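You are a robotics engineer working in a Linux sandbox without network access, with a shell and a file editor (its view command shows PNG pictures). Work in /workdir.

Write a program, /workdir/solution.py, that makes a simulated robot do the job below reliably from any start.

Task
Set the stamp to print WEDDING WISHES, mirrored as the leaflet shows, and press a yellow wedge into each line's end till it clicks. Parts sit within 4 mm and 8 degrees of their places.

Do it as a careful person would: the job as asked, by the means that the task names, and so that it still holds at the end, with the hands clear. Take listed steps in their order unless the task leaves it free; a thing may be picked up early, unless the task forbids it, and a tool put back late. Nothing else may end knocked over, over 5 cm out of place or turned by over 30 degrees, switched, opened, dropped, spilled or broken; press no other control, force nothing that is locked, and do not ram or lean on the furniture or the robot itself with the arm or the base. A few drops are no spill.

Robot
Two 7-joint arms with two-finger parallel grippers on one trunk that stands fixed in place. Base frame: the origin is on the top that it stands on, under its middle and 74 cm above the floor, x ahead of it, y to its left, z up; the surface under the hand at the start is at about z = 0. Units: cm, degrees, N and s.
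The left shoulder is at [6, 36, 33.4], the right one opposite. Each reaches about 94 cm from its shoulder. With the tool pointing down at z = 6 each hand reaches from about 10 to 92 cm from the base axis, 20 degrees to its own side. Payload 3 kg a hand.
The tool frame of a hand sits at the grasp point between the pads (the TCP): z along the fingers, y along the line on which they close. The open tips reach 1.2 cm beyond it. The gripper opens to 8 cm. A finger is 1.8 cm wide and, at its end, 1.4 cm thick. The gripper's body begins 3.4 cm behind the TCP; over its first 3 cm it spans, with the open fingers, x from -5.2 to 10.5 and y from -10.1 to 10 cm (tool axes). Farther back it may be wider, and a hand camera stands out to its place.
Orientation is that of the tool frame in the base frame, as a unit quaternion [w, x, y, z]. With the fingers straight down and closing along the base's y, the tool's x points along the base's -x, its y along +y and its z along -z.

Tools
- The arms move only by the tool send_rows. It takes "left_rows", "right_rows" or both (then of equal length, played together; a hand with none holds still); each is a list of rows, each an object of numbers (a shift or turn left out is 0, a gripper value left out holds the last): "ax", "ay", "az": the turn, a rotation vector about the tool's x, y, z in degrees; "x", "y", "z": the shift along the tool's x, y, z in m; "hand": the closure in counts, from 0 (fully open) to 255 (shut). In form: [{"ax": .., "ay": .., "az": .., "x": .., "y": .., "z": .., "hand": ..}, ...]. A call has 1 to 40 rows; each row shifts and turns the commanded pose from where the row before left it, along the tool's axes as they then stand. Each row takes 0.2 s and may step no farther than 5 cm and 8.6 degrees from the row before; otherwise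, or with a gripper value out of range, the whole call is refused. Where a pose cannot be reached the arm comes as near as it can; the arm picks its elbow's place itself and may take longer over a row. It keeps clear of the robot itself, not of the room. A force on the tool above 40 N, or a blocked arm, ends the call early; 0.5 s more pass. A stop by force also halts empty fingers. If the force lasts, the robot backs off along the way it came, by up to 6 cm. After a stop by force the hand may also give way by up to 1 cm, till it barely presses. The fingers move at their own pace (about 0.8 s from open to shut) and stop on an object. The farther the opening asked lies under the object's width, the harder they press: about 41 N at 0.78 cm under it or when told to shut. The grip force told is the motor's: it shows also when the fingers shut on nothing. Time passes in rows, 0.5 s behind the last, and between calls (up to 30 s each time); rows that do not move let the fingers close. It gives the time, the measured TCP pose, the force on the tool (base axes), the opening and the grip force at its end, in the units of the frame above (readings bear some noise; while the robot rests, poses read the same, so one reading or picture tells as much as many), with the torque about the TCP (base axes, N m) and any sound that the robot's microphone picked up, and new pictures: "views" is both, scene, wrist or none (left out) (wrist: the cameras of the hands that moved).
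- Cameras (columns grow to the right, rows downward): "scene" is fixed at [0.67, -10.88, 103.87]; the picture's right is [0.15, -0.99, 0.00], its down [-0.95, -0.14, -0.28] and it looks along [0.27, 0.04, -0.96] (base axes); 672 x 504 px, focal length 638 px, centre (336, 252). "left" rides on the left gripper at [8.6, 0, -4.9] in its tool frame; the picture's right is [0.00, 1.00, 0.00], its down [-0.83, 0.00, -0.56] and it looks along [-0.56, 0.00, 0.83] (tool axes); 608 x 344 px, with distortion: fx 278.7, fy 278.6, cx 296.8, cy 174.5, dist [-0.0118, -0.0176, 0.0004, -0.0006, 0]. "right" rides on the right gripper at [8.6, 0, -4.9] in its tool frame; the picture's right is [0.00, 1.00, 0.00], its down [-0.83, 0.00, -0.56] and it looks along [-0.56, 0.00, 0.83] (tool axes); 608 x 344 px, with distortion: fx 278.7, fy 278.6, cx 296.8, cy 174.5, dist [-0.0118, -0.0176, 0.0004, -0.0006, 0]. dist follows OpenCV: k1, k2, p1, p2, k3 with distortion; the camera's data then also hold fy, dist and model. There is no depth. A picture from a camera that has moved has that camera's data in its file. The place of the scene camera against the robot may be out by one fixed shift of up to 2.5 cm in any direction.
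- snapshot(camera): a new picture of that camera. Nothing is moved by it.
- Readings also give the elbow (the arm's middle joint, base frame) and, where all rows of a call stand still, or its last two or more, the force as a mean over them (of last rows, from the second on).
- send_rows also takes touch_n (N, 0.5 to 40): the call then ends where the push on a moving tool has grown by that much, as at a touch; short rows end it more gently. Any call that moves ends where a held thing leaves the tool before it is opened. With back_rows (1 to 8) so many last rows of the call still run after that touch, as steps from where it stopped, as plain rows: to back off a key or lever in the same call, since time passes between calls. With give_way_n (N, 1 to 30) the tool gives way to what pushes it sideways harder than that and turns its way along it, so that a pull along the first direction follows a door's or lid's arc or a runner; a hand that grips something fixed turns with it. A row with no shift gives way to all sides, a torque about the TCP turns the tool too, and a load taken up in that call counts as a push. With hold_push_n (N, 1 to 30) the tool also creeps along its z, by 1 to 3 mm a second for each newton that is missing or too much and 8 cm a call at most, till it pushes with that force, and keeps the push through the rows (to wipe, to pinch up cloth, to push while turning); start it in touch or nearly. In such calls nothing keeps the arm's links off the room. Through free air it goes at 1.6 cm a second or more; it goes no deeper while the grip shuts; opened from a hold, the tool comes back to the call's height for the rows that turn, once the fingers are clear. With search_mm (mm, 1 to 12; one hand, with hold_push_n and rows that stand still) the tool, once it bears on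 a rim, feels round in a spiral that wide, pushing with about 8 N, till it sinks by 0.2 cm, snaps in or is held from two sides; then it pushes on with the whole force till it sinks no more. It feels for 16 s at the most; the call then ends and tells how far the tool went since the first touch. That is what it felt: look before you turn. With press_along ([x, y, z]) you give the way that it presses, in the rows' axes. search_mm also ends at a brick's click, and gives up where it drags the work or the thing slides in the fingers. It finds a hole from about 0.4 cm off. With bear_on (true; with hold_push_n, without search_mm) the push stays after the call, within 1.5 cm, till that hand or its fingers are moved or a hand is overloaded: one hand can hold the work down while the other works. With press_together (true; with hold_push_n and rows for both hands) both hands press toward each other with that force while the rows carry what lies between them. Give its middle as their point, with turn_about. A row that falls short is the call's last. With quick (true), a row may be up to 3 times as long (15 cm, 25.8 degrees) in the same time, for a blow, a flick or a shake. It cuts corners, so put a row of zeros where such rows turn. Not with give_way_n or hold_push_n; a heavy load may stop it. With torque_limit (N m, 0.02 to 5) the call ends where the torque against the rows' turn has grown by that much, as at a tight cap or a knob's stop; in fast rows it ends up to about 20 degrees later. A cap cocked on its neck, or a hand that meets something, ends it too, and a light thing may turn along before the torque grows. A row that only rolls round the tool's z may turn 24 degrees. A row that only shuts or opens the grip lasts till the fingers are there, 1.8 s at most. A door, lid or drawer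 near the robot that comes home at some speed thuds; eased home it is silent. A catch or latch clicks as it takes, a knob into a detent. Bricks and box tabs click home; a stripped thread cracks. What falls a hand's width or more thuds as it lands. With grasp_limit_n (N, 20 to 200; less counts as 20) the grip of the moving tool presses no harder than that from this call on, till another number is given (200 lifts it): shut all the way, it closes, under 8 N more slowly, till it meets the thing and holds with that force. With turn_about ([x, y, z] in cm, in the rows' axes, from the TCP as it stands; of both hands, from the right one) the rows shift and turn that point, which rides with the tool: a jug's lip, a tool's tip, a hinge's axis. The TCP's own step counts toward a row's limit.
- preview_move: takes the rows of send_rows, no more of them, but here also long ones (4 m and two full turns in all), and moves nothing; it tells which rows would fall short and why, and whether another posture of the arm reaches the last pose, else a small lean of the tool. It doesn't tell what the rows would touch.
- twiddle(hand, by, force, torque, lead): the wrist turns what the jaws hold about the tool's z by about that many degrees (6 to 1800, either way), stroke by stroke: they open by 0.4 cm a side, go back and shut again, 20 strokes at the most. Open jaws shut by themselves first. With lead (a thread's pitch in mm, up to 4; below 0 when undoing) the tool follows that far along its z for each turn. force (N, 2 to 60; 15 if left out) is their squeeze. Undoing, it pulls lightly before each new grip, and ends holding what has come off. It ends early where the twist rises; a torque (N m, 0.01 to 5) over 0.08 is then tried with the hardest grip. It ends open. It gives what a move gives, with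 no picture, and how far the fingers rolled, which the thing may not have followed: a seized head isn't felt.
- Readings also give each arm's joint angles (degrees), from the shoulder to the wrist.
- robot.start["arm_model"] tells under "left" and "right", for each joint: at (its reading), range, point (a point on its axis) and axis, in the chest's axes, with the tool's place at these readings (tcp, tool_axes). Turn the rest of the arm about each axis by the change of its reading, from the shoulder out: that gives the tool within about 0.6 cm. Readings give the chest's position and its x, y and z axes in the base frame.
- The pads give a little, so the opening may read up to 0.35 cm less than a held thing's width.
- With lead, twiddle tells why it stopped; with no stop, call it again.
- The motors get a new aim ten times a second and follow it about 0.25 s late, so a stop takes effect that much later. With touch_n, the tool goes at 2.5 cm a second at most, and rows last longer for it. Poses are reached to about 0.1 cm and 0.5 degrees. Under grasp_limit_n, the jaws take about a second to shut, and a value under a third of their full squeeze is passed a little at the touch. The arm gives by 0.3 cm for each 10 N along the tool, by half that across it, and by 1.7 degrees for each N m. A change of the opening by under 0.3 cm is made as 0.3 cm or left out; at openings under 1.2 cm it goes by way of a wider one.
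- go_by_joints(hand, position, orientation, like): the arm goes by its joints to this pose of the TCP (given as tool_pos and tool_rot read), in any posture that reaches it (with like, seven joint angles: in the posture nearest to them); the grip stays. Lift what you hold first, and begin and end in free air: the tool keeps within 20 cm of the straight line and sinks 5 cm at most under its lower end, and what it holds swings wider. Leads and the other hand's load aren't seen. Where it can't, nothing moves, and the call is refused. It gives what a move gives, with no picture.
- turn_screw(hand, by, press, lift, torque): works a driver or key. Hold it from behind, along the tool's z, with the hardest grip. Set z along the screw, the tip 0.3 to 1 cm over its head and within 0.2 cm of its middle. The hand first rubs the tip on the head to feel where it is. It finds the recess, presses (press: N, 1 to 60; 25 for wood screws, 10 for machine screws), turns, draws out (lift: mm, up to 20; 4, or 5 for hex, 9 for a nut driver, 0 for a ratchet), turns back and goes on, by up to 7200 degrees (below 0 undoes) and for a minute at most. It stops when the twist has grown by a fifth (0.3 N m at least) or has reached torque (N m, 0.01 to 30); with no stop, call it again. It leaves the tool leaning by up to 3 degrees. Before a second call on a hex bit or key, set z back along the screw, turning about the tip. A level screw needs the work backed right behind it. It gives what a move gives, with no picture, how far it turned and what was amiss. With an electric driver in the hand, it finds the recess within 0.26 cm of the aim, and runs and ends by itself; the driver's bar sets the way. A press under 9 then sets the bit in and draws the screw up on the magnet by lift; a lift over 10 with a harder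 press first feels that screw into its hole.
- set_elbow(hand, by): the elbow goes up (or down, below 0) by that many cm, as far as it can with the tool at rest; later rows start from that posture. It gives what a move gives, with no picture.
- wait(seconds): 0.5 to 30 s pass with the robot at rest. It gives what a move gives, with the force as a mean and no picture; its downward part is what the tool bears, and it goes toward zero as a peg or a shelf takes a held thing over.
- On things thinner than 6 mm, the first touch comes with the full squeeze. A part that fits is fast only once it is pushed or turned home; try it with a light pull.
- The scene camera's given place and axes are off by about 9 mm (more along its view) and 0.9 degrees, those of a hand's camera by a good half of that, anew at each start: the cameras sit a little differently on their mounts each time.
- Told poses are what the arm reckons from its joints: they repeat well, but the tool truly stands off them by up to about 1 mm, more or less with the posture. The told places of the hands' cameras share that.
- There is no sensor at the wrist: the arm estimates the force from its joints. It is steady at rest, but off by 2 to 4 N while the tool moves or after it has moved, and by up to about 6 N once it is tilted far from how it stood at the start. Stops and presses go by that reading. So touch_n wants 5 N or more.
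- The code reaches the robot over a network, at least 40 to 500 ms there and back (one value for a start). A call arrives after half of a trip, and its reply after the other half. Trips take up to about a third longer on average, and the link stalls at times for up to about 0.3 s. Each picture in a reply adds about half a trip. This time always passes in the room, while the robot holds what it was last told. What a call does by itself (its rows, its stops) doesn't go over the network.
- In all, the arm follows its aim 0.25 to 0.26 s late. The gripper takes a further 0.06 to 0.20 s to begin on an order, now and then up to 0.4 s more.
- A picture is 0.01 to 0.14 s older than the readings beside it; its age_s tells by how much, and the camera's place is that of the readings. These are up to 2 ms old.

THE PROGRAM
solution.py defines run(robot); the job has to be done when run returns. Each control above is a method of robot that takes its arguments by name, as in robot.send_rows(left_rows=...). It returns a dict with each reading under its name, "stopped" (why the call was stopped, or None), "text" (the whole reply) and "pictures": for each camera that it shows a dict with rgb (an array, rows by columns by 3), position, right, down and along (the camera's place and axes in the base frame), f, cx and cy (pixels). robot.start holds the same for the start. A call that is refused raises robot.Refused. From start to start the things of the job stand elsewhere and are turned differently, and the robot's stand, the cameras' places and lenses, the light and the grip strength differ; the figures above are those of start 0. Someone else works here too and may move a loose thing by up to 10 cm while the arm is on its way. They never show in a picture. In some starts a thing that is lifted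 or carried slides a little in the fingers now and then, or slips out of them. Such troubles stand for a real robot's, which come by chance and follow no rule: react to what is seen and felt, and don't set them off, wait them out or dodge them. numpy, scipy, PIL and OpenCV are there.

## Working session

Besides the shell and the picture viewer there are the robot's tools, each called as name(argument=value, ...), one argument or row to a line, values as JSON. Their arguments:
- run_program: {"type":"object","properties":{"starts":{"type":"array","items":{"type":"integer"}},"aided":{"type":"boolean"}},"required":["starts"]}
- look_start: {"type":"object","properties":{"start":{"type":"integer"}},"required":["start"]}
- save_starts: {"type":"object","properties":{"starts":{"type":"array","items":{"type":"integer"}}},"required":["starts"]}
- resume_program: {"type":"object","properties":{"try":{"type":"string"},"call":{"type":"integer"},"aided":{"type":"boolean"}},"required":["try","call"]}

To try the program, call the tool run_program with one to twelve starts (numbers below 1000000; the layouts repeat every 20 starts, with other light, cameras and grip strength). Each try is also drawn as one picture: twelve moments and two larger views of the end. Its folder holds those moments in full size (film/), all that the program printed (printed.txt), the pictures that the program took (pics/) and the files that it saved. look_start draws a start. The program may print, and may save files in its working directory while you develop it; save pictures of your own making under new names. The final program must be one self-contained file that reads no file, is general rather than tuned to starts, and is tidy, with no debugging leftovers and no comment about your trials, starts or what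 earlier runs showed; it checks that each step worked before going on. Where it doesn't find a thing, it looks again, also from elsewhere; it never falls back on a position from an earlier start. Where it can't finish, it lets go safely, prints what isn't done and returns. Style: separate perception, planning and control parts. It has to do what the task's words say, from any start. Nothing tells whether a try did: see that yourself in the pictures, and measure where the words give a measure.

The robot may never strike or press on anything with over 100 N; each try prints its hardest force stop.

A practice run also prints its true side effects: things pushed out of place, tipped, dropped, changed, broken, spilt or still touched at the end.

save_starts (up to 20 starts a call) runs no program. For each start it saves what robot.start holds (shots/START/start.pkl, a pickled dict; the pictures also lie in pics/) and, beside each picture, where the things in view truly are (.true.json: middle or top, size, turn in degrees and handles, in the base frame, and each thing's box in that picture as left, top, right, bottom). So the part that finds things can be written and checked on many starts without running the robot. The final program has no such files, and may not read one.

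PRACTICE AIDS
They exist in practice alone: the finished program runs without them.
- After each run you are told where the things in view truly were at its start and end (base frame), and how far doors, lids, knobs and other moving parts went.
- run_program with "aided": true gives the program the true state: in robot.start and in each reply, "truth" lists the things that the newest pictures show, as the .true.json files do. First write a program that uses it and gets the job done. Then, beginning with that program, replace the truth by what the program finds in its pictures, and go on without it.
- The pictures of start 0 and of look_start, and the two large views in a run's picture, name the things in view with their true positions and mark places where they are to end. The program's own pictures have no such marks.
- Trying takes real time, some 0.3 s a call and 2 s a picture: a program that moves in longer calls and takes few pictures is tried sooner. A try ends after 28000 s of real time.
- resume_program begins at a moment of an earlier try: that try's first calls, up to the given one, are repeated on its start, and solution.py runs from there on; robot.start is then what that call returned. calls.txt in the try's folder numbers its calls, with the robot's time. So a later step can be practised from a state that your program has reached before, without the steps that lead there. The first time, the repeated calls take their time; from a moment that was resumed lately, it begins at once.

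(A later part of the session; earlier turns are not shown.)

```bash
cd /workdir; cat src/25_fit.py src/30_holder.py src/40_parts.py src/45_boxes.py; cut -c1-200 src/35_font.py
```

```text
# ---- Fitting poses ----

def soften(errors):
    """Shrinks large errors, so that their squares add up to a Cauchy loss."""
    return np.sign(errors) * np.sqrt(np.log1p(errors ** 2))


def gauss_newton(errors, x, steps, rounds=8):
    """Minimises the sum of squared errors, with derivatives taken over the given steps."""
    now = errors(x)
    for _ in range(rounds):
        slopes = np.array([(errors(x + step) - now) / step.sum() for step in np.diag(steps)]).T
        change = -np.linalg.lstsq(slopes, now, rcond=None)[0]
        for share in (1.0, 0.4, 0.1):
            then = errors(x + share * change)
            if then @ then < now @ now:
                break
        else:
            return x
        x, now = x + share * change, then
        if np.all(np.abs(share * change) < 0.15 * steps):
            break
    return x


class Freedom:
    """The ways in which a pose may differ from a guess: spread tells how far, for three shifts
    and three turns along the axes of a frame (the base's if none); zero holds that one fixed."""

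    def __init__(self, guess, spread, axes=None):
        self.free = np.flatnonzero(spread)
        self.spread = np.asarray(spread, float)[self.free]
        self.steps = np.array([0.03, 0.03, 0.03, 1.0, 1.0, 1.0])[self.free]
        self.pivot = pose(guess[:3, 3], (0, 0, 0) if axes is None else turn_of(axes))
        self.local = inverse(self.pivot) @ guess
        self.start = np.zeros(len(self.free))

    def __call__(self, x):
        full = np.zeros(6)
        full[self.free] = x
        return self.pivot @ pose(full[:3], full[3:]) @ self.local

    def solve(self, errors, x):
        """The values at which the errors of the pose, and its difference, are least."""
        return gauss_newton(lambda x: np.r_[errors(self(x)), x / self.spread], x, self.steps)


# ---- The holder, by its edges ----

@dataclass
class Edges:
    """Sample points on a thing's edges in its own frame, each with the edge's direction and
    the direction across it in which the brightness falls (if polar) or merely changes."""
    points: np.ndarray
    along: np.ndarray
    across: np.ndarray
    polar: np.ndarray

    def __getitem__(self, chosen):
        return Edges(self.points[chosen], self.along[chosen], self.across[chosen],
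                     self.polar[chosen])


def match_edges(view, frame, edges, free, reach):
    """Looks across each edge for its best place within so many pixels. Gives the edges' points,
    the pixels found, the normals in the picture, and the share of edges that were found."""
    def pixels(points):
        return view.project(transform(frame, points))

    at = pixels(edges.points)
    tangent = unit(pixels(edges.points + 0.01 * edges.along) - at)
    normal = np.c_[-tangent[:, 1], tangent[:, 0]]
    normal *= np.sign(((pixels(edges.points + 0.01 * edges.across) - at) * normal).sum(1))[:, None]
    steps = np.arange(-reach - 1, reach + 1.01, 0.5)
    track = at[:, None] + steps[:, None] * normal[:, None]
    profile = np.log(np.mean([sample(view.rgb, track + k * tangent[:, None])
                              for k in (-2, -1, 0, 1, 2)], 0) + 25)
    linear = np.exp(profile)
    change = (linear[:, 4:] - linear[:, :-4]) / linear.mean((1, 2), keepdims=True)
    strength = np.where(edges.polar[:, None], -change.sum(-1) / 1.7, np.linalg.norm(change, axis=-1))
    strength *= sample(free, track[:, 2:-2]) > 0.99
    best, rows = strength.argmax(1), np.arange(len(at))
    inner = best.clip(1, strength.shape[1] - 2)
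    before, peak, after = (strength[rows, inner + k] for k in (-1, 0, 1))
    offset = steps[inner + 2] + 0.25 * (before - after) / np.minimum(before - 2 * peak + after, -1e-6)
    visible = sample(free, at) > 0.99
    found = visible & (best == inner) & (peak > 0.06) & (before != 0) & (after != 0)
    matched = (at + offset[:, None] * normal)[found]
    return edges.points[found], matched, normal[found], int(visible.sum())


def holder_edges(holder, eye):
    """The edges of the holder's top that show sharply from this eye point."""
    rows = []
    rims = [(0.0, HOLDER_SIZE[:2], 1.1, 1)]
    rims += [(y, np.array([length, GROOVE_WIDTH]), 0.3, -1) for _, y, length in LINES]
    for y, size, corner, outward in rims:
        for axis, side in itertools.product((0, 1), (-1, 1)):
            span = size[1 - axis] / 2 - corner
            normal, along = side * np.eye(3)[axis], np.eye(3)[1 - axis]
            for t in np.linspace(-span, span, int(span * 3) + 3):
                point = np.array([0, y, HOLDER_SIZE[2]]) + normal * size[axis] / 2 + along * t
                rows.append((*point, *along, *(normal * outward), outward))
    rows = np.array(rows)
    points, across, outer = rows[:, :3], rows[:, 6:9], rows[:, 9] > 0
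    facing = (unit(transform(inverse(holder), eye) - points) * across).sum(1)
    wall_shows = facing > 0.12
    return Edges(points, rows[:, 3:6], across, wall_shows)[wall_shows | outer & (facing < -0.03)]


def match_holder(view, holder, contents, reach):
    solids = [corners(holder @ part.pose, part.size + 0.1) for part in contents]
    return match_edges(view, holder, holder_edges(holder, view.eye), view.free_mask(solids), reach)


def edge_errors(views, frame, matches):
    """How many pixels the edges of a thing at this pose lie off those that were found."""
    return np.concatenate([((view.project(transform(frame, points)) - pixels) * normals).sum(1)
                           for view, (points, pixels, normals, _) in zip(views, matches)])


def agreement(views, frame, matches, within=0.9):
    agreeing = np.sum(np.abs(edge_errors(views, frame, matches)) < within)
    return agreeing / max(sum(match[3] for match in matches), 1)


def fit_holder(views, guess, contents=(), slack=0.03, level=3.0, reaches=(12, 8, 5, 3, 2.5)):
    """Fits the holder's pose to its edges. Gives the pose and the share of edges that agree.
    It may be off by level along the table, and by slack out of its plane."""
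    freedom = Freedom(guess, (level, level, slack, 3 * slack, 3 * slack, 7 * level))
    x = freedom.start
    for reach in reaches:
        matches = [match_holder(view, freedom(x), contents, reach) for view in views]
        if sum(len(match[0]) for match in matches) < 20:
            return guess, 0.0
        x = freedom.solve(lambda frame: soften(edge_errors(views, frame, matches) / max(0.4, reach / 5)), x)
    return freedom(x), agreement(views, freedom(x), matches)


def seek_holder(views, guess, contents=(), slack=0.03):
    """Fits the holder from ever farther starts round the guess, till one fits well."""
    best = (guess, 0.0)
    for start in sorted(itertools.product((-1.8, -0.9, 0, 0.9, 1.8), repeat=2), key=np.linalg.norm):
        fit = fit_holder(views, guess @ pose((*start, 0)), contents, slack)
        best = fit if fit[1] > best[1] else best
        if best[1] > 0.85:
            break
    return best


def pinkness(view):
    """High on the holder's red-brown wood, low on the table, the mat and the trays."""
    red, green, blue = cv2.split(view.rgb)
    tint = (red - green) / (red + green + 20) - 0.6 * (green - blue) / (green + blue + 20)
    return np.clip(tint, -0.03, 0.12)


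def views_of(views, holder):
    """The views that show most of the holder, those with the fullest sight first."""
    top = transform(holder, Plan(-HOLDER_SIZE / 2, HOLDER_SIZE / 2, HOLDER_SIZE[2], 1).points)
    shares = [sample(view.free_mask(), view.project(top)).mean() for view in views]
    order = np.argsort([0.003 * np.linalg.norm(view.eye - holder[:3, 3]) - share
                        for view, share in zip(views, shares)])
    return [views[k] for k in order if shares[k] > 0.6]


def find_holder(views, leaflet, contents=(), slack=0.5):
    """Searches the views for the holder. Gives its pose, or None."""
    plan = Plan((2, -50), (62, 50), HOLDER_SIZE[2], 2)
    image, seen = plan.blend(views, pinkness)
    image[~seen] = 0.02
    allowed = leaflet.distance(plan.points * [1, 1, 0]) > 3.5
    guess, _ = find_rectangle(plan, image, HOLDER_SIZE[:2], np.arange(0, 180, 4), allowed)
    showing = views_of(views, guess)[:1]
    if not showing:
        return None
    holder, share = max((seek_holder(showing, guess @ flat_pose((0, 0, 0), flip), contents, slack)
                         for flip in (0, 180)), key=lambda fit: fit[1])
    return flat_pose(holder[:3, 3] * [1, 1, 0], yaw_of(holder)) if share > 0.6 else None


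def calibrate(views, holder):
    """Corrects the place of one hand's camera from its views of the holder.
    Gives the holder's pose, and the share of edges that agree in each view."""
    lens = views[0].lens
    matches = [match_holder(view, seek_holder([view], holder, slack=1.0)[0], (), 2.5) for view in views]

    def placed(x):
        lens.correction = pose(x[:3], x[3:6])
        return holder @ pose(x[6:9], (0, 0, x[9]))

    x = np.zeros(10)
    for scale in (10.0, 2.0, 0.7):
        x = least_squares(lambda x: np.r_[edge_errors(views, placed(x), matches), x[:6] * scale], x,
                          loss="cauchy", f_scale=scale).x
    holder = placed(x)
    lens.floor += holder[2, 3]
    holder[2, 3] = 0
    return holder, [agreement([view], holder, [match], 2.5) for view, match in zip(views, matches)]


REVERSIBLE = ("H", "I", "N", "S", WEDGE)  # these are the same after half a turn
GLYPH_SCALE, GLYPH_REACH = 40, 2.5


def glyph_distances(strokes):
    """A map of the distance from the type's outline, below zero on the type."""
    grid = Plan((-GLYPH_REACH,) * 2, (GLYPH_REACH,) * 2, 0, GLYPH_SCALE).points[..., :2]
    nearest = np.min([rod_distance(grid, start, end)
                      for stroke in strokes for start, end in zip(stroke, stroke[1:])], 0)
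    return (nearest - STROKE_WIDTH / 2).astype(np.float32)


GLYPHS = {letter: glyph_distances(strokes) for letter, strokes in STROKES.items()}
WEDGE_TAPER = 0.1
WEDGE_OUTLINE = np.array([(x * (0.6 - narrowing), y * 1.1, z) for x in (-1, 1) for y in (-1, 1)
                          for z, narrowing in ((0.9, 0), (-0.4, 0), (-0.9, WEDGE_TAPER))])


def glyph_at(letter, places):
    pixels = ((np.clip(places, -2.4, 2.4) + GLYPH_REACH) * GLYPH_SCALE).astype(np.float32)
    return cv2.remap(GLYPHS[letter], pixels[..., 0], pixels[..., 1], cv2.INTER_LINEAR)


def standardise(values, weights):
    values = (values - np.sum(values * weights ** 2) / np.sum(weights ** 2)) * weights
    return values.ravel() / (np.linalg.norm(values) + 1e-6)


class Patch:
    """The piece of a view round a part's coloured area: the red type, or the whole wedge."""

    def __init__(self, view, kind, frame, solids=(), held=False):
        self.view, self.kind, self.to_camera = view, kind, inverse(view.camera)
        wedge = kind == WEDGE
        area = (corners(frame, WEDGE_SIZE + 0.7) if wedge
                else corners(frame @ pose((0, 0, 1.0)), np.array([1.8, 2.2, RELIEF])))
        facing = unit(view.eye - area.mean(0)) @ frame[:3, 2]
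        self.scale = view.lens.focal[0] / np.linalg.norm(view.eye - area.mean(0))
        outline = np.clip(view.project(area), -3000, 3000).round().astype(np.int32)
        region = cv2.fillConvexPoly(np.zeros(view.rgb.shape[:2], np.uint8), cv2.convexHull(outline), 1)
        weights = region * view.free_mask(solids, 1 if held else 3, not held)
        whole = max(cv2.contourArea(cv2.convexHull(outline)), 40)
        self.usable = weights.sum() > (0.3 if held else 0.7) * whole and (wedge or facing > 0.2)
        if self.usable:
            left, top, width, height = cv2.boundingRect(cv2.dilate(region, np.ones((7, 7), np.uint8)))
            self.window = np.s_[top:top + height, left:left + width]
            self.weights, self.rays = weights[self.window], view.lens.rays[self.window]
            self.colour = (np.clip(view.yellowness[self.window], -0.05, 0.3) if wedge
                           else np.maximum(view.redness[self.window], 0.08))
            self.wanted = standardise(self.colour, self.weights)

    def draw(self, frame):
        """How much of each pixel the colour covers with the part at this pose."""
        local = self.to_camera @ frame
        if self.kind == WEDGE:
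            outline = transform(local, WEDGE_OUTLINE)
            outline = (outline[:, :2] / outline[:, 2:]).astype(np.float32)
            outline = cv2.convexHull(outline)[:, 0]
            inward = unit(np.roll(outline, -1, 0) - outline) @ [[0, 1], [-1, 0]]
            depth = (self.rays[..., :2] @ inward.T - (outline * inward).sum(1)).min(-1)
            depth *= self.view.lens.focal[0]
        else:
            eye, rays = inverse(local)[:3, 3], self.rays @ local[:3, :3]
            slopes = rays[..., :2] / np.minimum(rays[..., 2:], -1e-3)
            levels = BLOCK_SIZE[2] / 2 - RELIEF * np.array([0, 0.45, 0.9])
            depth = -self.scale * np.min([glyph_at(self.kind, eye[:2] + slopes * (level - eye[2]))
                                          for level in levels], 0)
        return cv2.GaussianBlur(np.clip(0.5 + depth / 1.5, 0, 1), (0, 0), 1.0)

    def errors(self, frame):
        return standardise(self.draw(frame), self.weights) - self.wanted

    def score(self, frame):
        """The correlation with the picture; zero where the colours are not those of a part."""
        cover = self.draw(frame)
        on, off = (cover > 0.6) & (self.weights > 0), (cover < 0.2) & (self.weights > 0)
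        if min(on.sum(), off.sum()) < 8 or self.colour[on].mean() - self.colour[off].mean() < 0.09:
            return 0.0
        _, green, blue = self.view.rgb[self.window][off].mean(0)
        if self.kind != WEDGE and green - blue < 0.045 * (green + blue):
            return 0.0
        return float(standardise(cover, self.weights) @ self.wanted)


def fit_part(views, kind, guess, spread, solids=(), held=False, axes=None):
    """Fits a part's pose to the views. Gives a Part with its score."""
    freedom = Freedom(guess, spread, axes)
    x, patches = freedom.start, []
    for _ in range(2):
        patches = [Patch(view, kind, freedom(x), solids, held) for view in views]
        patches = [patch for patch in patches if patch.usable]
        if not patches:
            return Part(kind, guess, 0.0)
        x = freedom.solve(lambda frame: np.concatenate([20 * p.errors(frame) for p in patches]), x)
    return Part(kind, freedom(x), float(np.mean([patch.score(freedom(x)) for patch in patches])))


def turned_glyphs():
    """Every letter at every tenth degree, as rows to correlate a 2.6 cm wide patch with."""
    grid = Plan((-1.3, -1.3), (1.31, 1.31), 0, 10).points
    disc = (np.linalg.norm(grid, axis=-1) < 1.25).astype(float)
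    names = [(letter, yaw) for letter in GLYPHS
             for yaw in range(0, 180 if letter in REVERSIBLE else 360, 10)]
    drawn = [glyph_at(letter, transform(flat_pose((0, 0, 0), -yaw), grid)[..., :2]) for letter, yaw in names]
    rows = [standardise(cv2.GaussianBlur(np.clip(0.5 - 10 * d, 0, 1), (0, 0), 1.0), disc) for d in drawn]
    return grid, disc, names, np.array(rows)


GLYPH_GRID, GLYPH_DISC, GLYPH_NAMES, GLYPH_ROWS = turned_glyphs()


def guess_letters(view, face, reach=0.3):
    """The likeliest letters on a face (a frame at the type's level), as (score, letter, pose)."""
    shifts = Plan((-reach, -reach), (reach + 0.01, reach + 0.01), 0, 10).points.reshape(-1, 3)
    pixels = view.project(transform(face, GLYPH_GRID + shifts[:, None, None]))
    patches = sample(np.maximum(view.redness, 0.12), pixels)
    scores = np.array([standardise(patch, GLYPH_DISC) for patch in patches]) @ GLYPH_ROWS.T
    guesses = {}
    for k in np.argsort(scores.max(0)):
        letter, yaw = GLYPH_NAMES[k]
        middle = shifts[scores[:, k].argmax()] - UP * (BLOCK_SIZE[2] - RELIEF) / 2
        guesses[letter] = (scores[:, k].max(), letter, face @ flat_pose(middle, yaw))
    return sorted(guesses.values(), key=lambda guess: -guess[0])


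def colour_spots(view, excess, height, least):
    """Points at the given height round which the view shows a part-sized spot of a colour."""
    reach = 1.25 * (view.eye[2] - height) + 3
    plan = Plan(view.eye - reach, view.eye + reach, height, 5)
    image, seen = plan.draw(view, excess)
    image = image * seen
    near = cv2.GaussianBlur(image, (0, 0), 0.8 * plan.scale)
    peaks = (near == cv2.dilate(near, np.ones((9, 9), np.uint8))) & (near > least)
    return plan.points[peaks & (np.linalg.norm((plan.points - view.eye)[..., :2], axis=-1) < reach)]


# ---- Parts that don't show their type, by their edges ----

def box_edges(kind, eye):
    """The edges of a part's body that show from an eye point in its own frame."""
    size = size_of(kind) - (kind != WEDGE) * RELIEF * UP
    centre = (size - size_of(kind)) / 2
    rows, axes = [], np.eye(3)
    for axis, first, second in itertools.product(range(3), (-1, 1), (-1, 1)):
        a, b = first * axes[(axis + 1) % 3], second * axes[(axis + 2) % 3]
        middle = centre + (a + b) * size / 2
        sight = unit(eye - middle)
        facing = sorted([sight @ a, sight @ b])
        if facing[1] > 0.2 and not -0.03 < facing[0] < 0.2:
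            for t in np.linspace(-0.32, 0.32, 5) * size[axis]:
                rows.append((*(middle + t * axes[axis]), *axes[axis], *np.cross(axes[axis], sight)))
    rows = np.array(rows).reshape(-1, 9)
    if kind == WEDGE:
        rows[:, 0] *= np.interp(rows[:, 2], (-0.9, -0.4), (1 - WEDGE_TAPER / 0.6, 1))
    return Edges(rows[:, :3], rows[:, 3:6], rows[:, 6:], np.zeros(len(rows), bool))


def fit_box(views, kind, guess, spread, solids=(), held=False, axes=None, reaches=(4, 3, 2)):
    """Fits a part to its edges. Gives a Part whose score is the share of edges that agree."""
    freedom = Freedom(guess, spread, axes)
    masks = [view.free_mask(solids, 1 if held else 3, not held) for view in views]
    x = freedom.start
    for reach in reaches:
        frame = freedom(x)
        matches = [match_edges(view, frame, box_edges(kind, transform(inverse(frame), view.eye)), mask, reach)
                   for view, mask in zip(views, masks)]
        if sum(len(match[0]) for match in matches) < 8:
            return Part(kind, guess, 0.0)
        x = freedom.solve(lambda frame: soften(edge_errors(views, frame, matches) / 0.6), x)
    return Part(kind, freedom(x), agreement(views, freedom(x), matches, 0.8))


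# ---- Letter blocks and wedges, by drawing them and comparing the drawing with the picture ----

# The strokes of the mirrored type as seen from above, in the part frame.
STROKE_WIDTH = 0.275
STROKES = {
    "D": [[(0.46, -0.75), (0.46, 0.75), (-0.07, 0.75), (-0.41, 0.55), (-0.54, 0.0), (-0.41, -0.55),
           (-0.07, -0.75), (0.46, -0.75)]],
    "E": [[(-0.45, 0.75), (0.46, 0.75), (0.46, -0.75), (-0.45, -0.75)], [(0.46, 0.0), (-0.3, 0.0)]],
    "G": [[(-0.47, 0.6), (-0.2, 0.77), (0.15, 0.77), (0.42, 0.55), (0.54, 0.05), (0.44, -0.49),
           (0.17, -0.74), (-0.2, -0.75), (-0.52, -0.56), (-0.52, -0.07), (-0.1, -0.06)]],
    "H": [[(-0.49, 0.75), (-0.49, -0.75)], [(0.49, 0.75), (0.49, -0.75)], [(-0.49, 0.0), (0.49, 0.0)]],
    "I": [[(0.0, 0.75), (0.0, -0.75)], [(-0.24, 0.75), (0.24, 0.75)], [(-0.24, -0.75), (0.24, -0.75)]],
    "N": [[(0.49, -0.74), (0.49, 0.74), (-0.49, -0.74), (-0.49, 0.74)]],
    "S": [[(-0.45, 0.58), (-0.19, 0.76), (0.23, 0.75), (0.48, 0.5), (0.39, 0.16), (-0.39, -0.16),
           (-0.48, -0.5), (-0.23, -0.75), (0.19, -0.76), (0.45, -0.58)]],
    "W": [[(-0.58, 0.74), (-0.3, -0.74), (0.0, 0.32), (0.3, -0.74), (0.58, 0.74)]],
}
```

```bash
cd /workdir; cat src/50_scene.py src/55_find.py
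```

```text
# ---- What the hands have to keep clear of ----

@dataclass
class Leaflet:
    """Its frame lies in the middle of its foot, with x pointing away from the robot."""
    frame: np.ndarray
    width: float = 42.0
    HEIGHT = 26.5
    LEAN = 26.8

    def distance(self, points):
        """Distances from the leaflet and the space under it."""
        x, y, z = np.moveaxis(transform(inverse(self.frame), points), -1, 0)
        front = z * np.sin(np.radians(self.LEAN)) - x * np.cos(np.radians(self.LEAN))
        return np.maximum(np.maximum(front, np.abs(y) - self.width / 2), z - self.HEIGHT)


def find_leaflet(views):
    """Finds the line where the table's wood gives way to the leaflet's white foot, or None."""
    plan = Plan((34, -64), (68, 64), 0.2, 4)
    votes, count = 0, 0
    for view in views:
        image, seen = plan.draw(view, view.rgb + 10)
        red, green, blue = cv2.split(image + 1e-3)
        warmth = (red - blue) / (red + blue)
        white = (np.abs(warmth) < 0.13) & (np.abs(1 - (red + blue) / (2 * green)) < 0.07)
        foot = white & (np.roll(warmth, 5, 1) > warmth + 0.06)
        seen &= np.roll(seen, 5, 1)
        foot = cv2.dilate((foot & seen).astype(np.uint8), np.ones((1, 5), np.uint8))
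        votes, count = votes + np.where(foot, 1.0, -0.3) * seen, count + seen
    votes = (votes / np.maximum(count, 1)).astype(np.float32)
    best, frame = 12.0 * plan.scale, None
    across = np.arange(-21 * plan.scale, 21 * plan.scale + 1)
    for yaw in range(-20, 21):
        kernel = np.zeros((len(across), 65), np.float32)
        kernel[np.arange(len(across)), 32 - np.round(across * np.tan(np.radians(yaw))).astype(int)] = 1
        scores = cv2.filter2D(votes, -1, kernel, borderType=cv2.BORDER_CONSTANT)
        if scores.max() > best:
            best = scores.max()
            frame = flat_pose(plan.points[scores >= 0.97 * best].mean(0) - [0.5, 0, 0.2], yaw)
    return None if frame is None else Leaflet(frame)


def find_trays(views):
    """The poses of the blue and the green tray, as far as they show."""
    def blue(view):
        return (view.rgb[..., 2] > 1.1 * view.rgb[..., 1]).astype(np.float32)

    def light_green(view):
        red, green, blue = cv2.split(view.rgb)
        return ((green > 1.08 * red) & (green > 1.08 * blue) & (red > 0.8 * blue)).astype(np.float32)

    plan = Plan((2, -70), (66, 70), TRAY_RIM, 2)
    fits = [find_rectangle(plan, plan.blend(views, colour)[0], TRAY_SIZE[:2], np.arange(-44, 46, 2))
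            for colour in (blue, light_green)]
    return [frame for frame, contrast in fits if contrast > 0.35]


def find_cloths(views, plan, leaflet):
    """Where on the plan a chequered napkin or a yellow rag lies."""
    def gaudy(view):
        return ((view.redness > 0.3) | (view.yellowness > 0.33)).astype(np.float32)

    marked = (plan.blend(views, gaudy)[0] > 0.4) & (leaflet.distance(plan.points * [1, 1, 0]) > 1)
    disc = [cv2.getStructuringElement(cv2.MORPH_ELLIPSE, (int(cm * plan.scale) | 1,) * 2) for cm in (2.5, 6, 1.5)]
    joined = cv2.morphologyEx(marked.astype(np.uint8), cv2.MORPH_CLOSE, disc[0])
    _, labels = cv2.connectedComponents(joined)
    broad = np.unique(labels[cv2.erode(joined, disc[1], borderValue=0) > 0])
    return cv2.dilate(np.isin(labels, broad).astype(np.uint8), disc[2]) > 0


class Scene:
    """What is known of the table. Loose parts are in the base frame, seated ones in the holder's."""

    def __init__(self):
        self.leaflet = Leaflet(flat_pose((45, 0, 0), 0), 80)  # a wide berth till it has been seen
        self.holder = None
        self.loose, self.seated = [], {}
        self.plan = Plan((0, -80), (70, 80), 2.0, 4)
        self.levels = np.zeros(self.plan.points.shape[:2], np.float32)  # what a part would stand on
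        self.heights = self.levels.copy()  # with the trays' rims and the cloths

    def map_table(self, views):
        self.levels[:], self.heights[:] = 0, 0
        for tray in find_trays(views):
            depth = box_distance(self.plan.points, tray, TRAY_SIZE)
            self.levels[depth < 0] = self.heights[depth < 0] = TRAY_FLOOR
            self.heights[(depth > -1.3) & (depth < 0.6)] = TRAY_RIM
        self.heights[find_cloths(views, self.plan, self.leaflet)] = CLOTH_HEIGHT

    def look_up(self, grid, points):
        cells = np.rint((points[..., :2] - self.plan.low) * self.plan.scale).astype(int)
        return grid[cells[..., 1].clip(0, grid.shape[0] - 1), cells[..., 0].clip(0, grid.shape[1] - 1)]

    def from_holder(self, points):
        """Level distances from the holder's outline."""
        if self.holder is None:
            return np.full(np.shape(points)[:-1], np.inf)
        return box_distance(points, self.holder, HOLDER_SIZE * [1, 1, 99])

    def height_at(self, points):
        return np.maximum(self.look_up(self.heights, points), HOLDER_SIZE[2] * (self.from_holder(points) < 0.2))

    def levels_at(self, point):
        """The heights on which a part at this place may stand."""
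        if self.from_holder(point) < 0:
            return [GROOVE_FLOOR, HOLDER_SIZE[2], GROOVE_FLOOR + BLOCK_SIZE[2]]
        return [float(self.look_up(self.levels, point))]

    def may_hold_part(self, point):
        return (self.leaflet.distance(point * [1, 1, 0]) > 0.5
                and self.look_up(self.heights, point) < CLOTH_HEIGHT
                and all(np.linalg.norm(part.pose[:2, 3] - point[:2]) > 1.0 for part in self.seated_parts()))

    def seated_parts(self):
        return [part.carried_by(self.holder) for part in self.seated.values()]


# ---- Finding the parts ----

LEVEL_FREEDOM = (1, 1, 0, 0, 0, 20)


def face_colour(view, frame, size):
    """The mean colour of the middle of a box's upper face."""
    points = transform(frame, CORNER_SIGNS * size * 0.22) * [1, 1, 0]
    top = corners(frame, size)[:, 2].max()
    return sample(view.rgb, view.project(points + top * UP)).mean(0)


def is_yellow(colour):
    red, green, blue = colour
    return blue < 0.64 * green and 0.97 * green < red < 1.45 * green


def letter_at(view, spot, solids=()):
    """The upright block whose type lies about at this point."""
    guesses = guess_letters(view, pose(spot))
    fits = [fit_part([view], letter, frame, LEVEL_FREEDOM, solids)
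            for score, letter, frame in guesses[:2] if score > max(0.6, guesses[0][0] - 0.12)]
    return max((part for part in fits if part.score > 0.92), key=lambda part: part.score, default=None)


def refine_wedge(view, guess, spread=LEVEL_FREEDOM, solids=()):
    """Fits a wedge by its colour, then by its edges. Gives None where that is no wedge."""
    rough = fit_part([view], WEDGE, guess, LEVEL_FREEDOM, solids)
    fine = fit_box([view], WEDGE, rough.pose, spread, solids, reaches=(3, 2.5, 2))
    if rough.score > 0.7 and fine.score > 0.65 and is_yellow(face_colour(view, fine.pose, WEDGE_SIZE)):
        return Part(WEDGE, fine.pose, (rough.score + fine.score) / 2)
    return None


def wedge_at(view, spot, solids=()):
    """The upright wedge whose middle lies about at this point."""
    patch = Patch(view, WEDGE, pose(spot), solids)
    if not patch.usable:
        return None
    score, yaw = max((patch.score(flat_pose(spot, yaw)), yaw) for yaw in range(0, 180, 15))
    return refine_wedge(view, flat_pose(spot, yaw), solids=solids) if score > 0.5 else None


def upright_parts(view, scene):
    """The loose upright parts that one view shows on the table and the trays."""
    found = []
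    searches = ((letter_at, np.clip(view.redness - 0.22, 0, 0.3), 0.008, BLOCK_SIZE[2] - RELIEF / 2),
                (wedge_at, np.clip(view.yellowness - 0.2, 0, 0.1), 0.012, WEDGE_SIZE[2] / 2))
    for identify, excess, least, rise in searches:
        for spot in colour_spots(view, excess, rise + TRAY_FLOOR / 2, least):
            clear = all(np.linalg.norm(part.pose[:2, 3] - spot[:2]) > 2 for part in found)
            if clear and scene.may_hold_part(spot) and scene.from_holder(spot) > 0.5:
                height = rise + scene.levels_at(spot)[0]
                spot = spot + (view.eye - spot) * (height - spot[2]) / (view.eye[2] - spot[2])
                part = identify(view, spot)
                found += [part] if part else []
    return found


def merge_sightings(parts):
    """Keeps the best of the sightings at each place."""
    merged = []
    for part in sorted(parts, key=lambda part: (part.kind == WEDGE, -part.score)):
        if all(gap(part.pose, other.pose) > 1.5 for other in merged):
            merged.append(part)
    return merged


def locate_upright(view, part, scene):
    """Measures anew an upright part that should be near where it was. Gives None if it isn't."""
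    solids = [corners(other.pose, other.size) for other in scene.loose + scene.seated_parts()
              if other is not part and gap(other.pose, part.pose) > 1.5]
    solids = [solid for solid in solids
              if np.linalg.norm(solid.mean(0) - view.eye) < np.linalg.norm(part.pose[:3, 3] - view.eye)]
    level = flat_pose(part.pose[:3, 3], yaw_of(part.pose))
    if part.kind == WEDGE:
        return refine_wedge(view, level, solids=solids)
    found = letter_at(view, level[:3, 3] + UP * (BLOCK_SIZE[2] - RELIEF) / 2, solids)
    return found if found and found.kind == part.kind else None


def locate_held(view, part):
    """Measures how a part that is held upright lies in the fingers. Gives it in the tool frame."""
    spread, fits = (0.2, 0.05, 0.08, 0.3, 3, 0.3), []
    for x, z in sorted(itertools.product((0, -0.35, 0.35), (0, -0.3, 0.3)), key=np.linalg.norm):
        guess = view.tool @ pose((x, 0, z)) @ part.pose
        fit = fit_part([view], part.kind, guess, spread, held=True, axes=view.tool)
        if part.kind == WEDGE:
            fit = fit_box([view], WEDGE, guess, spread, held=True, axes=view.tool, reaches=(6, 4, 2.5))
        fits.append(Part(part.kind, inverse(view.tool) @ fit.pose, fit.score))
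        if fit.score > (0.75 if part.kind == WEDGE else 0.95):
            break
    return max(fits, key=lambda fit: fit.score)


def locate_seated(view, slot, holder):
    """Measures the part that should sit in a slot. Gives it in the holder's frame, or None."""
    guess = holder @ slot.pose
    if slot.kind == WEDGE:
        return slot if is_yellow(face_colour(view, guess, WEDGE_SIZE)) else None
    fit = fit_part([view], slot.kind, guess, (0.4, 0.05, 0.02, 1, 1, 2), axes=holder).carried_by(inverse(holder))
    off = inverse(slot.pose) @ fit.pose
    return fit if fit.score > 0.88 and np.abs(off[:3, 3]).max() < 0.7 and lean_of(off) < 6 else None
```

```bash
cd /workdir; cat src/60_plan.py src/65_moves.py
```

```text
# =====================================================================================
# Planning
# =====================================================================================
# A stance is a tool pose whose closing line is level, as (x, y, z, yaw, pitch). At pitch 0 the
# fingers point down; above 0 the wrist leans toward the yaw, and the camera rises.

CAMERA_PLACE = np.array([8.6, 0, -4.9])
CAMERA_TILT = 34.0
APPROACH = 4.5  # the hand comes straight down onto a thing from at least this far above
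FINGER_PLAY = 0.8  # it opens this much wider than a part to take it
SHELF_EDGE, SHELF_HEIGHT, BACK_WALL, SIDE_WALLS = 45.0, 59.0, 68.0, 70.0
HAND_BOXES = (((-2.2, -10.1, -6), (2.2, 10.1, -3.4)), ((-3.3, -10.3, -11), (3.3, 10.3, -6)),
              ((-5.3, -2.7, -8.5), (-3, 2.7, -3.9)), ((6.3, -2.5, -9), (12, 2.5, -4.9)))


def tool_poses(stances):
    stances = np.asarray(stances, float)
    yaw, pitch = np.radians(stances[..., 3:4]), np.radians(stances[..., 4:5])
    out = np.concatenate([np.cos(yaw), np.sin(yaw), 0 * yaw], -1)
    columns = (np.sin(pitch) * UP - np.cos(pitch) * out, np.cross(UP, out),
               -np.cos(pitch) * UP - np.sin(pitch) * out, stances[..., :3])
    tools = np.tile(np.eye(4), (*stances.shape[:-1], 1, 1))
    tools[..., :3, :] = np.stack(columns, -1)
    return tools


def effort(start, goal):
    """The length of the way between stances, with three degrees counting as a cm."""
    change = np.subtract(goal, start)
    return np.linalg.norm(change[..., :3], axis=-1) + np.linalg.norm(change[..., 3:], axis=-1) / 3


def stances_between(start, goal, step=3.0, turn=7.5):
    change = np.subtract(goal, start)
    count = max(1, np.linalg.norm(change[:3]) / step, np.linalg.norm(change[3:]) / turn)
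    return np.linspace(start, goal, int(np.ceil(count)) + 1)[1:]


def lattice(low, high, spacing):
    axes = [np.linspace(a, b, int(np.ceil(abs(b - a) / spacing)) + 1) for a, b in zip(low, high)]
    return np.array(list(itertools.product(*axes)))


WRIST_POINTS = [5 * heading(angle) - z * UP for angle in range(0, 360, 45) for z in np.linspace(13, 29.5, 5)]
HAND_POINTS = np.vstack([lattice(*box, 2.2) for box in HAND_BOXES] + WRIST_POINTS)
FINGER_POINTS = np.vstack([lattice((-0.9, 0, -0.9), (0.9, 1.5, 1.2), 0.55),
                           lattice((-1.1, 0, -3.4), (1.1, 2.8, -0.9), 1.4)])


def finger_points(opening):
    finger = FINGER_POINTS + [0, opening / 2, 0]
    return np.vstack([finger, finger * [1, -1, 1]])


class Arm:
    """One arm as the planner knows it: what it reaches, and where its links are."""
    UPPER_ARM, FOREARM, FOREARM_BEND, WRIST_OFFSET, HAND_LENGTH = 32.66, 39.28, 12.1, 8.8, 20.7

    def __init__(self, name):
        self.name, self.side = name, 1 if name == "left" else -1
        self.shoulder = np.array([6.0, 36.0 * self.side, 33.4])
        self.park = np.array([30.0, 56.0 * self.side, 38.0, 40.0 * self.side, 0.0])

    def azimuth(self, points):
        return np.degrees(np.arctan2(points[..., 1] - self.shoulder[1], points[..., 0] - self.shoulder[0]))

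    def unwound(self, stances):
        """The stances with their yaws counted as the last joint's range has it."""
        stances = np.array(stances, float)
        middle = self.azimuth(stances) - 45 * self.side
        stances[..., 3] = middle + wrap(stances[..., 3] - middle)
        return stances

    def stance_of(self, tool):
        angles = np.arctan2([-tool[0, 1], tool[2, 0]], [tool[1, 1], -tool[2, 2]])
        return self.unwound([*tool[:3, 3], *np.degrees(angles)])

    def posture(self, stances):
        """The places of elbow, wrist and flange with the elbow up, and how far (about in cm)
        the arm stays from its limits."""
        def dot(a, b):
            return np.sum(a * b, -1, keepdims=True)

        x, y, z, position = np.moveaxis(tool_poses(stances)[..., :3, :], -1, 0)
        flange = position - self.HAND_LENGTH * z
        forearm = outward = unit((flange - self.shoulder) * [1, 1, 0])
        for _ in range(4):
            offset = unit(forearm - dot(forearm, z) * z)
            offset *= np.where(dot(offset, outward) < 0, -1, 1)
            wrist = flange - self.WRIST_OFFSET * offset
            span = np.linalg.norm(wrist - self.shoulder, axis=-1, keepdims=True)
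            line = (wrist - self.shoulder) / span
            above = unit(UP - dot(UP, line) * line)
            along = (self.UPPER_ARM ** 2 - self.FOREARM ** 2 + span ** 2) / (2 * span)
            rise = np.sqrt(np.maximum(self.UPPER_ARM ** 2 - along ** 2, 0))
            dip = np.arctan2(rise, span - along) + np.radians(self.FOREARM_BEND)
            forearm = np.cos(dip) * line - np.sin(dip) * above
        bend = np.degrees(np.arctan2(dot(forearm, offset), dot(forearm, z)))[..., 0]
        rough = stances[..., 3] - self.azimuth(flange)
        twist = np.degrees(np.arctan2(-dot(offset, y), -dot(offset, x)))[..., 0]
        twist = self.side * (rough + wrap(twist - rough))
        ease = np.min([span[..., 0] - 22.5, 69 - span[..., 0], (bend - 9) / 3,
                       (139 - np.abs(twist + 45)) / 5, 10 * dot(offset, outward)[..., 0] - 3], 0)
        return self.shoulder + along * line + rise * above, wrist, flange, ease

    def column_distance(self, points):
        radius = np.interp(points[..., 2], (5, 14), (8.0, 6.3))
        return rod_distance(points, self.shoulder * [1, 1, 0], self.shoulder) - radius

    def rods(self, stance):
        """The arm at this stance as rods (start, end, radius), with some room round it."""
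        elbow, wrist, flange, _ = self.posture(stance)
        tool, across = tool_poses(stance), 7 * heading(self.azimuth(flange) + 90)
        return ((self.shoulder - across, self.shoulder + across, 7.5), (self.shoulder, elbow, 8.0),
                (elbow, wrist, 9.5), (wrist, flange, 9.5), (flange, tool[:3, 3], 6.5),
                (*transform(tool, [(0, -7, -7), (0, 7, -7)]), 6.5),
                (*transform(tool, [(0, 0, -7), (9, 0, -7)]), 5.5))


class Space:
    """Where an arm may go in the scene, while the other arm rests at a stance."""

    def __init__(self, scene, arm, other, other_stance):
        self.scene, self.arm, self.other = scene, arm, other
        self.rods = other.rods(other_stance)

    def room(self, points):
        """Distances from the leaflet, the walls, the shelf, the camera's mast and the other arm."""
        x, y, z = np.moveaxis(points, -1, 0)
        mast = np.hypot(x - 6, y) - np.where(z < 10, 6.5, 3.5)
        return np.min([self.scene.leaflet.distance(points) - 0.5, BACK_WALL - x, SIDE_WALLS - np.abs(y), mast,
                       np.maximum(SHELF_EDGE - x, SHELF_HEIGHT - z), self.other.column_distance(points)]
                      + [rod_distance(points, start, end) - radius for start, end, radius in self.rods], 0)

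    def freedom(self, stances):
        """For each stance, by how much it keeps off the arm's limits and all that is tall."""
        stances = np.atleast_2d(stances)
        elbow, wrist, _, margins = self.arm.posture(stances)
        near = margins > -3
        hand = self.placed(stances[near], np.vstack([HAND_POINTS, finger_points(3.0)[::12]]))
        forearm = np.moveaxis(np.linspace(elbow[near], wrist[near], 6), 0, 1)
        margins[near] = np.min([margins[near], (self.room(forearm) - 7.5).min(1),
                                np.minimum(self.room(hand), self.arm.column_distance(hand)).min(1) - 1.0], 0)
        return margins

    def clearance(self, stances, opening, ignore=()):
        """For each stance, by how much the hand keeps off all that lies on the table."""
        stances, fingers = np.atleast_2d(stances), finger_points(opening)
        points = self.placed(stances, np.vstack([fingers, HAND_POINTS]))
        low = points[..., 2] < 8
        spare = points[low][:, 2] - self.scene.height_at(points[low])
        for part in self.scene.loose + self.scene.seated_parts():
            if part not in ignore and np.linalg.norm(stances[:, :3] - part.pose[:3, 3], axis=1).min() < 15:
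                spare = np.minimum(spare, box_distance(points[low], part.pose, part.size))
        margins = np.full(low.shape, 5.0)
        margins[low] = spare
        return (margins - np.where(np.arange(low.shape[1]) < len(fingers), 0.25, 0.7)).min(1)

    @staticmethod
    def placed(stances, points):
        tools = tool_poses(stances)
        return points @ tools[:, :3, :3].transpose(0, 2, 1) + tools[:, None, :3, 3]

    def above(self, stances):
        """The stances from which the hand comes down onto these."""
        tops = [part.pose[2, 3] + 1.5 for part in self.scene.loose]
        raised = np.array(stances, float)
        raised[..., 2] = np.maximum(raised[..., 2] + APPROACH, max(tops + [CLOTH_HEIGHT]) + 3.6)
        return raised

    def reach(self, stances):
        """The freedom of stances that are come down onto."""
        return np.minimum(self.freedom(stances), self.freedom(self.above(stances)))

    def route(self, start, goal):
        """The corners of a free way from start to goal, the goal included, or None."""
        least = min(0.0, self.freedom(start)[0] - 0.1)

        def free(a, b):
            return self.freedom(stances_between(a, b, 3.0, 12.0)).min() >= least

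        if free(start, goal):
            return [goal]
        height = max(min(start[2], goal[2]), self.above(np.zeros(5))[2])
        turns = [(yaw, pitch) for yaw in np.linspace(start[3], goal[3], 3) for pitch in {0.0, start[4], goal[4]}]
        hubs = np.array([(*place, *turn) for place in lattice((22, -48, height), (43, 48, height + 7), 7)
                         for turn in turns])
        hubs = hubs[np.argsort(effort(start, hubs) + effort(hubs, goal))][:600]
        firsts, lasts = [], []
        for hub in hubs[self.freedom(hubs) > 0.5][:120]:
            there, on = free(start, hub), free(hub, goal)
            if there and on:
                return [hub, goal]
            firsts, lasts = firsts + [hub] * int(there), lasts + [hub] * int(on)
        pairs = itertools.product(firsts[::4], lasts[::4])
        return next(([first, last, goal] for first, last in pairs if free(first, last)), None)

    def vantage(self, target, yaw, slant, distance, leeway=60):
        """A free stance from which the camera looks at the target about as asked: with this yaw
        (give or take the leeway), so many degrees off the vertical, from this distance. Or None."""
        changes = np.array(list(itertools.product(range(-leeway, leeway + 1, 15), (0, 10, 20, -10), (0, 3, -3))))
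        changes = changes[np.argsort(np.abs(changes) @ [1, 2.5, 6], kind="stable")]
        yaws, slants, distances = (changes + [yaw, slant, distance]).T
        stances = np.c_[np.zeros((len(yaws), 3)), yaws, CAMERA_TILT - slants]
        along = pose(turn=(0, -CAMERA_TILT, 0))[:3, 2]
        stances[:, :3] = target - np.einsum("nij,nj->ni", tool_poses(stances)[:, :3, :3],
                                            CAMERA_PLACE + distances[:, None] * along)
        stances = self.arm.unwound(stances[stances[:, 2] >= self.above(np.zeros(5))[2]])
        return next(iter(stances[self.freedom(stances) > 0]), None)


# ---- Which part to take next, how, and where to put it ----

PITCHES = (0, 15, -15, 30, -25, 38, 45, 50)
TIPPING = {45: -25, -25: 45}  # a part that is taken and let go at these pitches drops onto its next face
BLOCK_GRIP, WEDGE_GRIP = (-0.25, 0, 1.37), (-0.4, 0, 1.45)  # the TCP in the frame of a part to be seated


@dataclass
class Move:
    """Taking a part at one stance, and letting it go at another: in its slot, or on the table."""
    space: Space
    part: Part
    take: np.ndarray
    put: np.ndarray
    seats: bool = False


def held_at(stance, part):
    """The part in the tool frame, were it taken at this stance."""
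    return part.carried_by(inverse(tool_poses(stance)))


def width_of(held):
    """The width between the fingers of a part that is given in the tool frame."""
    return float(held.size[np.argmax(np.abs(held.pose[1, :3]))])


def rights(before, after):
    """Whether a part has come a quarter turn nearer to standing upright."""
    return lean_of(after) < lean_of(before) - 45


class Planner:
    def __init__(self, scene, spaces):
        self.scene, self.spaces = scene, spaces

    def moves(self, slot):
        """The moves that bring a part to this slot or nearer to it, the best first."""
        parts = sorted((part for part in self.scene.loose if part.kind == slot.kind),
                       key=lambda part: round(lean_of(part.pose) / 90))
        rated = [option for part in parts if part.upright for option in self.seatings(part, slot, [part])]
        yield from (move for _, move in sorted(rated, key=lambda option: -option[0]))
        for part in parts:
            if not part.upright:
                yield from self.shifts(part, lambda then: rights(part.pose, then.pose), tip=True)
            yield from self.shifts(part, lambda then: self.leads_on(then, slot, [part]))
        for part in parts:
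            yield from self.shifts(part, lambda then: gap(then.pose, self.scene.holder)
                                   < gap(part.pose, self.scene.holder) - 5)
        for part in parts:
            yield from self.clearings(part, [part])

    def seatings(self, part, slot, ignore):
        """The moves that take an upright part straight to its slot, as (rating, move)."""
        options = []
        turns = (0, 180) if part.kind in REVERSIBLE else (0,)
        for space, flip in itertools.product(self.spaces, (0, 180)):
            grip = tool_poses([*(WEDGE_GRIP if part.kind == WEDGE else BLOCK_GRIP), flip, 0])
            put = space.arm.stance_of(self.scene.holder @ slot.pose @ grip)
            takes = [space.arm.stance_of(flat_pose(part.pose[:3, 3], yaw_of(part.pose) + turn) @ grip)
                     for turn in turns]
            reach = space.reach([put] + takes)
            for take, ease in zip(takes, np.minimum(reach[1:], reach[0])):
                if ease > 0 and space.clearance(take, part.size[1] + FINGER_PLAY, ignore)[0] > 0:
                    options.append((min(ease, 3) - effort(take, put) / 100, Move(space, part, take, put, True)))
        return options

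    def leads_on(self, part, slot, ignore):
        """Whether a part that lay at this pose could be seated or tipped from there."""
        if part.upright:
            return any(space.reach(move.take)[0] > 0.7
                       for _, move in self.seatings(part, slot, ignore) for space in [move.space])
        return any(rights(part.pose, tool_poses([*take[:4], TIPPING[take[4]]]) @ held_at(take, part).pose)
                   for _, take in self.takes(part, TIPPING, ignore))

    def takes(self, part, pitches, ignore):
        """The ways to take the part across either of its level axes, as (space, stance), the best first."""
        level = corners(part.pose, part.size)[:, 2].min()
        axis = part.pose[:3, np.argmin(np.abs(part.pose[2, :3]))]
        yaw, options = np.degrees(np.arctan2(axis[1], axis[0])), []
        for space in self.spaces:
            stances = space.arm.unwound([(*part.pose[:2, 3], level + height, yaw + quarter, pitch)
                                         for height in (1.95, 2.5) for pitch in pitches
                                         for quarter in (0, 90, 180, 270)])
            for take, ease in zip(stances, space.reach(stances)):
                if ease > 0 and space.clearance(take, width_of(held_at(take, part)) + FINGER_PLAY, ignore)[0] > 0:
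                    options.append((abs(take[4]) / 10 + 3 * take[2] - min(ease, 3), space, take))
        return [option[1:] for option in sorted(options, key=lambda option: option[0])]

    def shifts(self, part, wanted=lambda then: True, tip=False):
        """The moves that set a part down on a plain spot, so that it then lies as wanted."""
        for space, take in self.takes(part, TIPPING if tip else PITCHES, [part])[:8]:
            pitch = TIPPING[take[4]] if tip else take[4]
            put = self.resting_stance(space, held_at(take, part), pitch, take, wanted, [part])
            if put is not None:
                yield Move(space, part, take, put)

    def clearings(self, part, waiting):
        """The moves that take other parts out of the way of the hand that is to take this one."""
        loose, options = self.scene.loose, []
        for space, take in self.takes(part, PITCHES, loose):
            opening = width_of(held_at(take, part)) + FINGER_PLAY
            options.append([other for other in loose if other is not part and
                            space.clearance(take, opening, [p for p in loose if p is not other])[0] <= 0])
        for other in dict.fromkeys(itertools.chain(*sorted(options, key=len))):
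            if other not in waiting:
                yield from self.shifts(other, lambda then: gap(then.pose, part.pose) > 13)
                yield from self.clearings(other, waiting + [other]) if len(waiting) < 3 else ()

    def resting_stance(self, space, held, pitch, near, wanted=lambda then: True, ignore=()):
        """A stance at this pitch that sets the held part on a plain spot, as wanted. Or None."""
        drop = corners(tool_poses([0, 0, 0, 0, pitch]) @ held.pose, held.size)[:, 2].min()
        stances = space.arm.unwound([(*spot[:2], spot[2] - drop, yaw, pitch)
                                     for spot in self.plain_spots(ignore) for yaw in range(0, 360, 30)])
        stances = stances[space.arm.posture(stances)[3] > 1.0]
        costs = effort(near, stances) / 3 + np.linalg.norm(stances[:, :2] - (33, 0), axis=1)
        stances = stances[np.argsort(costs)]
        for first in range(0, min(len(stances), 300), 30):
            batch = stances[first:first + 30]
            for put in batch[space.reach(batch) > 0.5]:
                then = Part(held.kind, settled(tool_poses(put) @ held.pose, held.size, put[2] + drop))
                if space.clearance(put, width_of(held) + FINGER_PLAY, ignore)[0] > 0 and wanted(then):
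                    return put
        return None

    def plain_spots(self, ignore):
        """Level places with no rim, cloth, holder or part near them."""
        spots = lattice((16, -48, 0), (46, 48, 0), 3)
        spots[:, 2] = self.scene.look_up(self.scene.levels, spots)
        around = spots[:, None] + lattice((-3, -3, 0), (3, 3, 0), 1)
        plain = np.abs(self.scene.height_at(around) - spots[:, 2:]).max(1) < 0.1
        plain &= self.scene.from_holder(spots) > 4
        for part in self.scene.loose:
            plain &= (np.linalg.norm(spots[:, :2] - part.pose[:2, 3], axis=1) > 6) | (part in ignore)
        return spots[plain]
```

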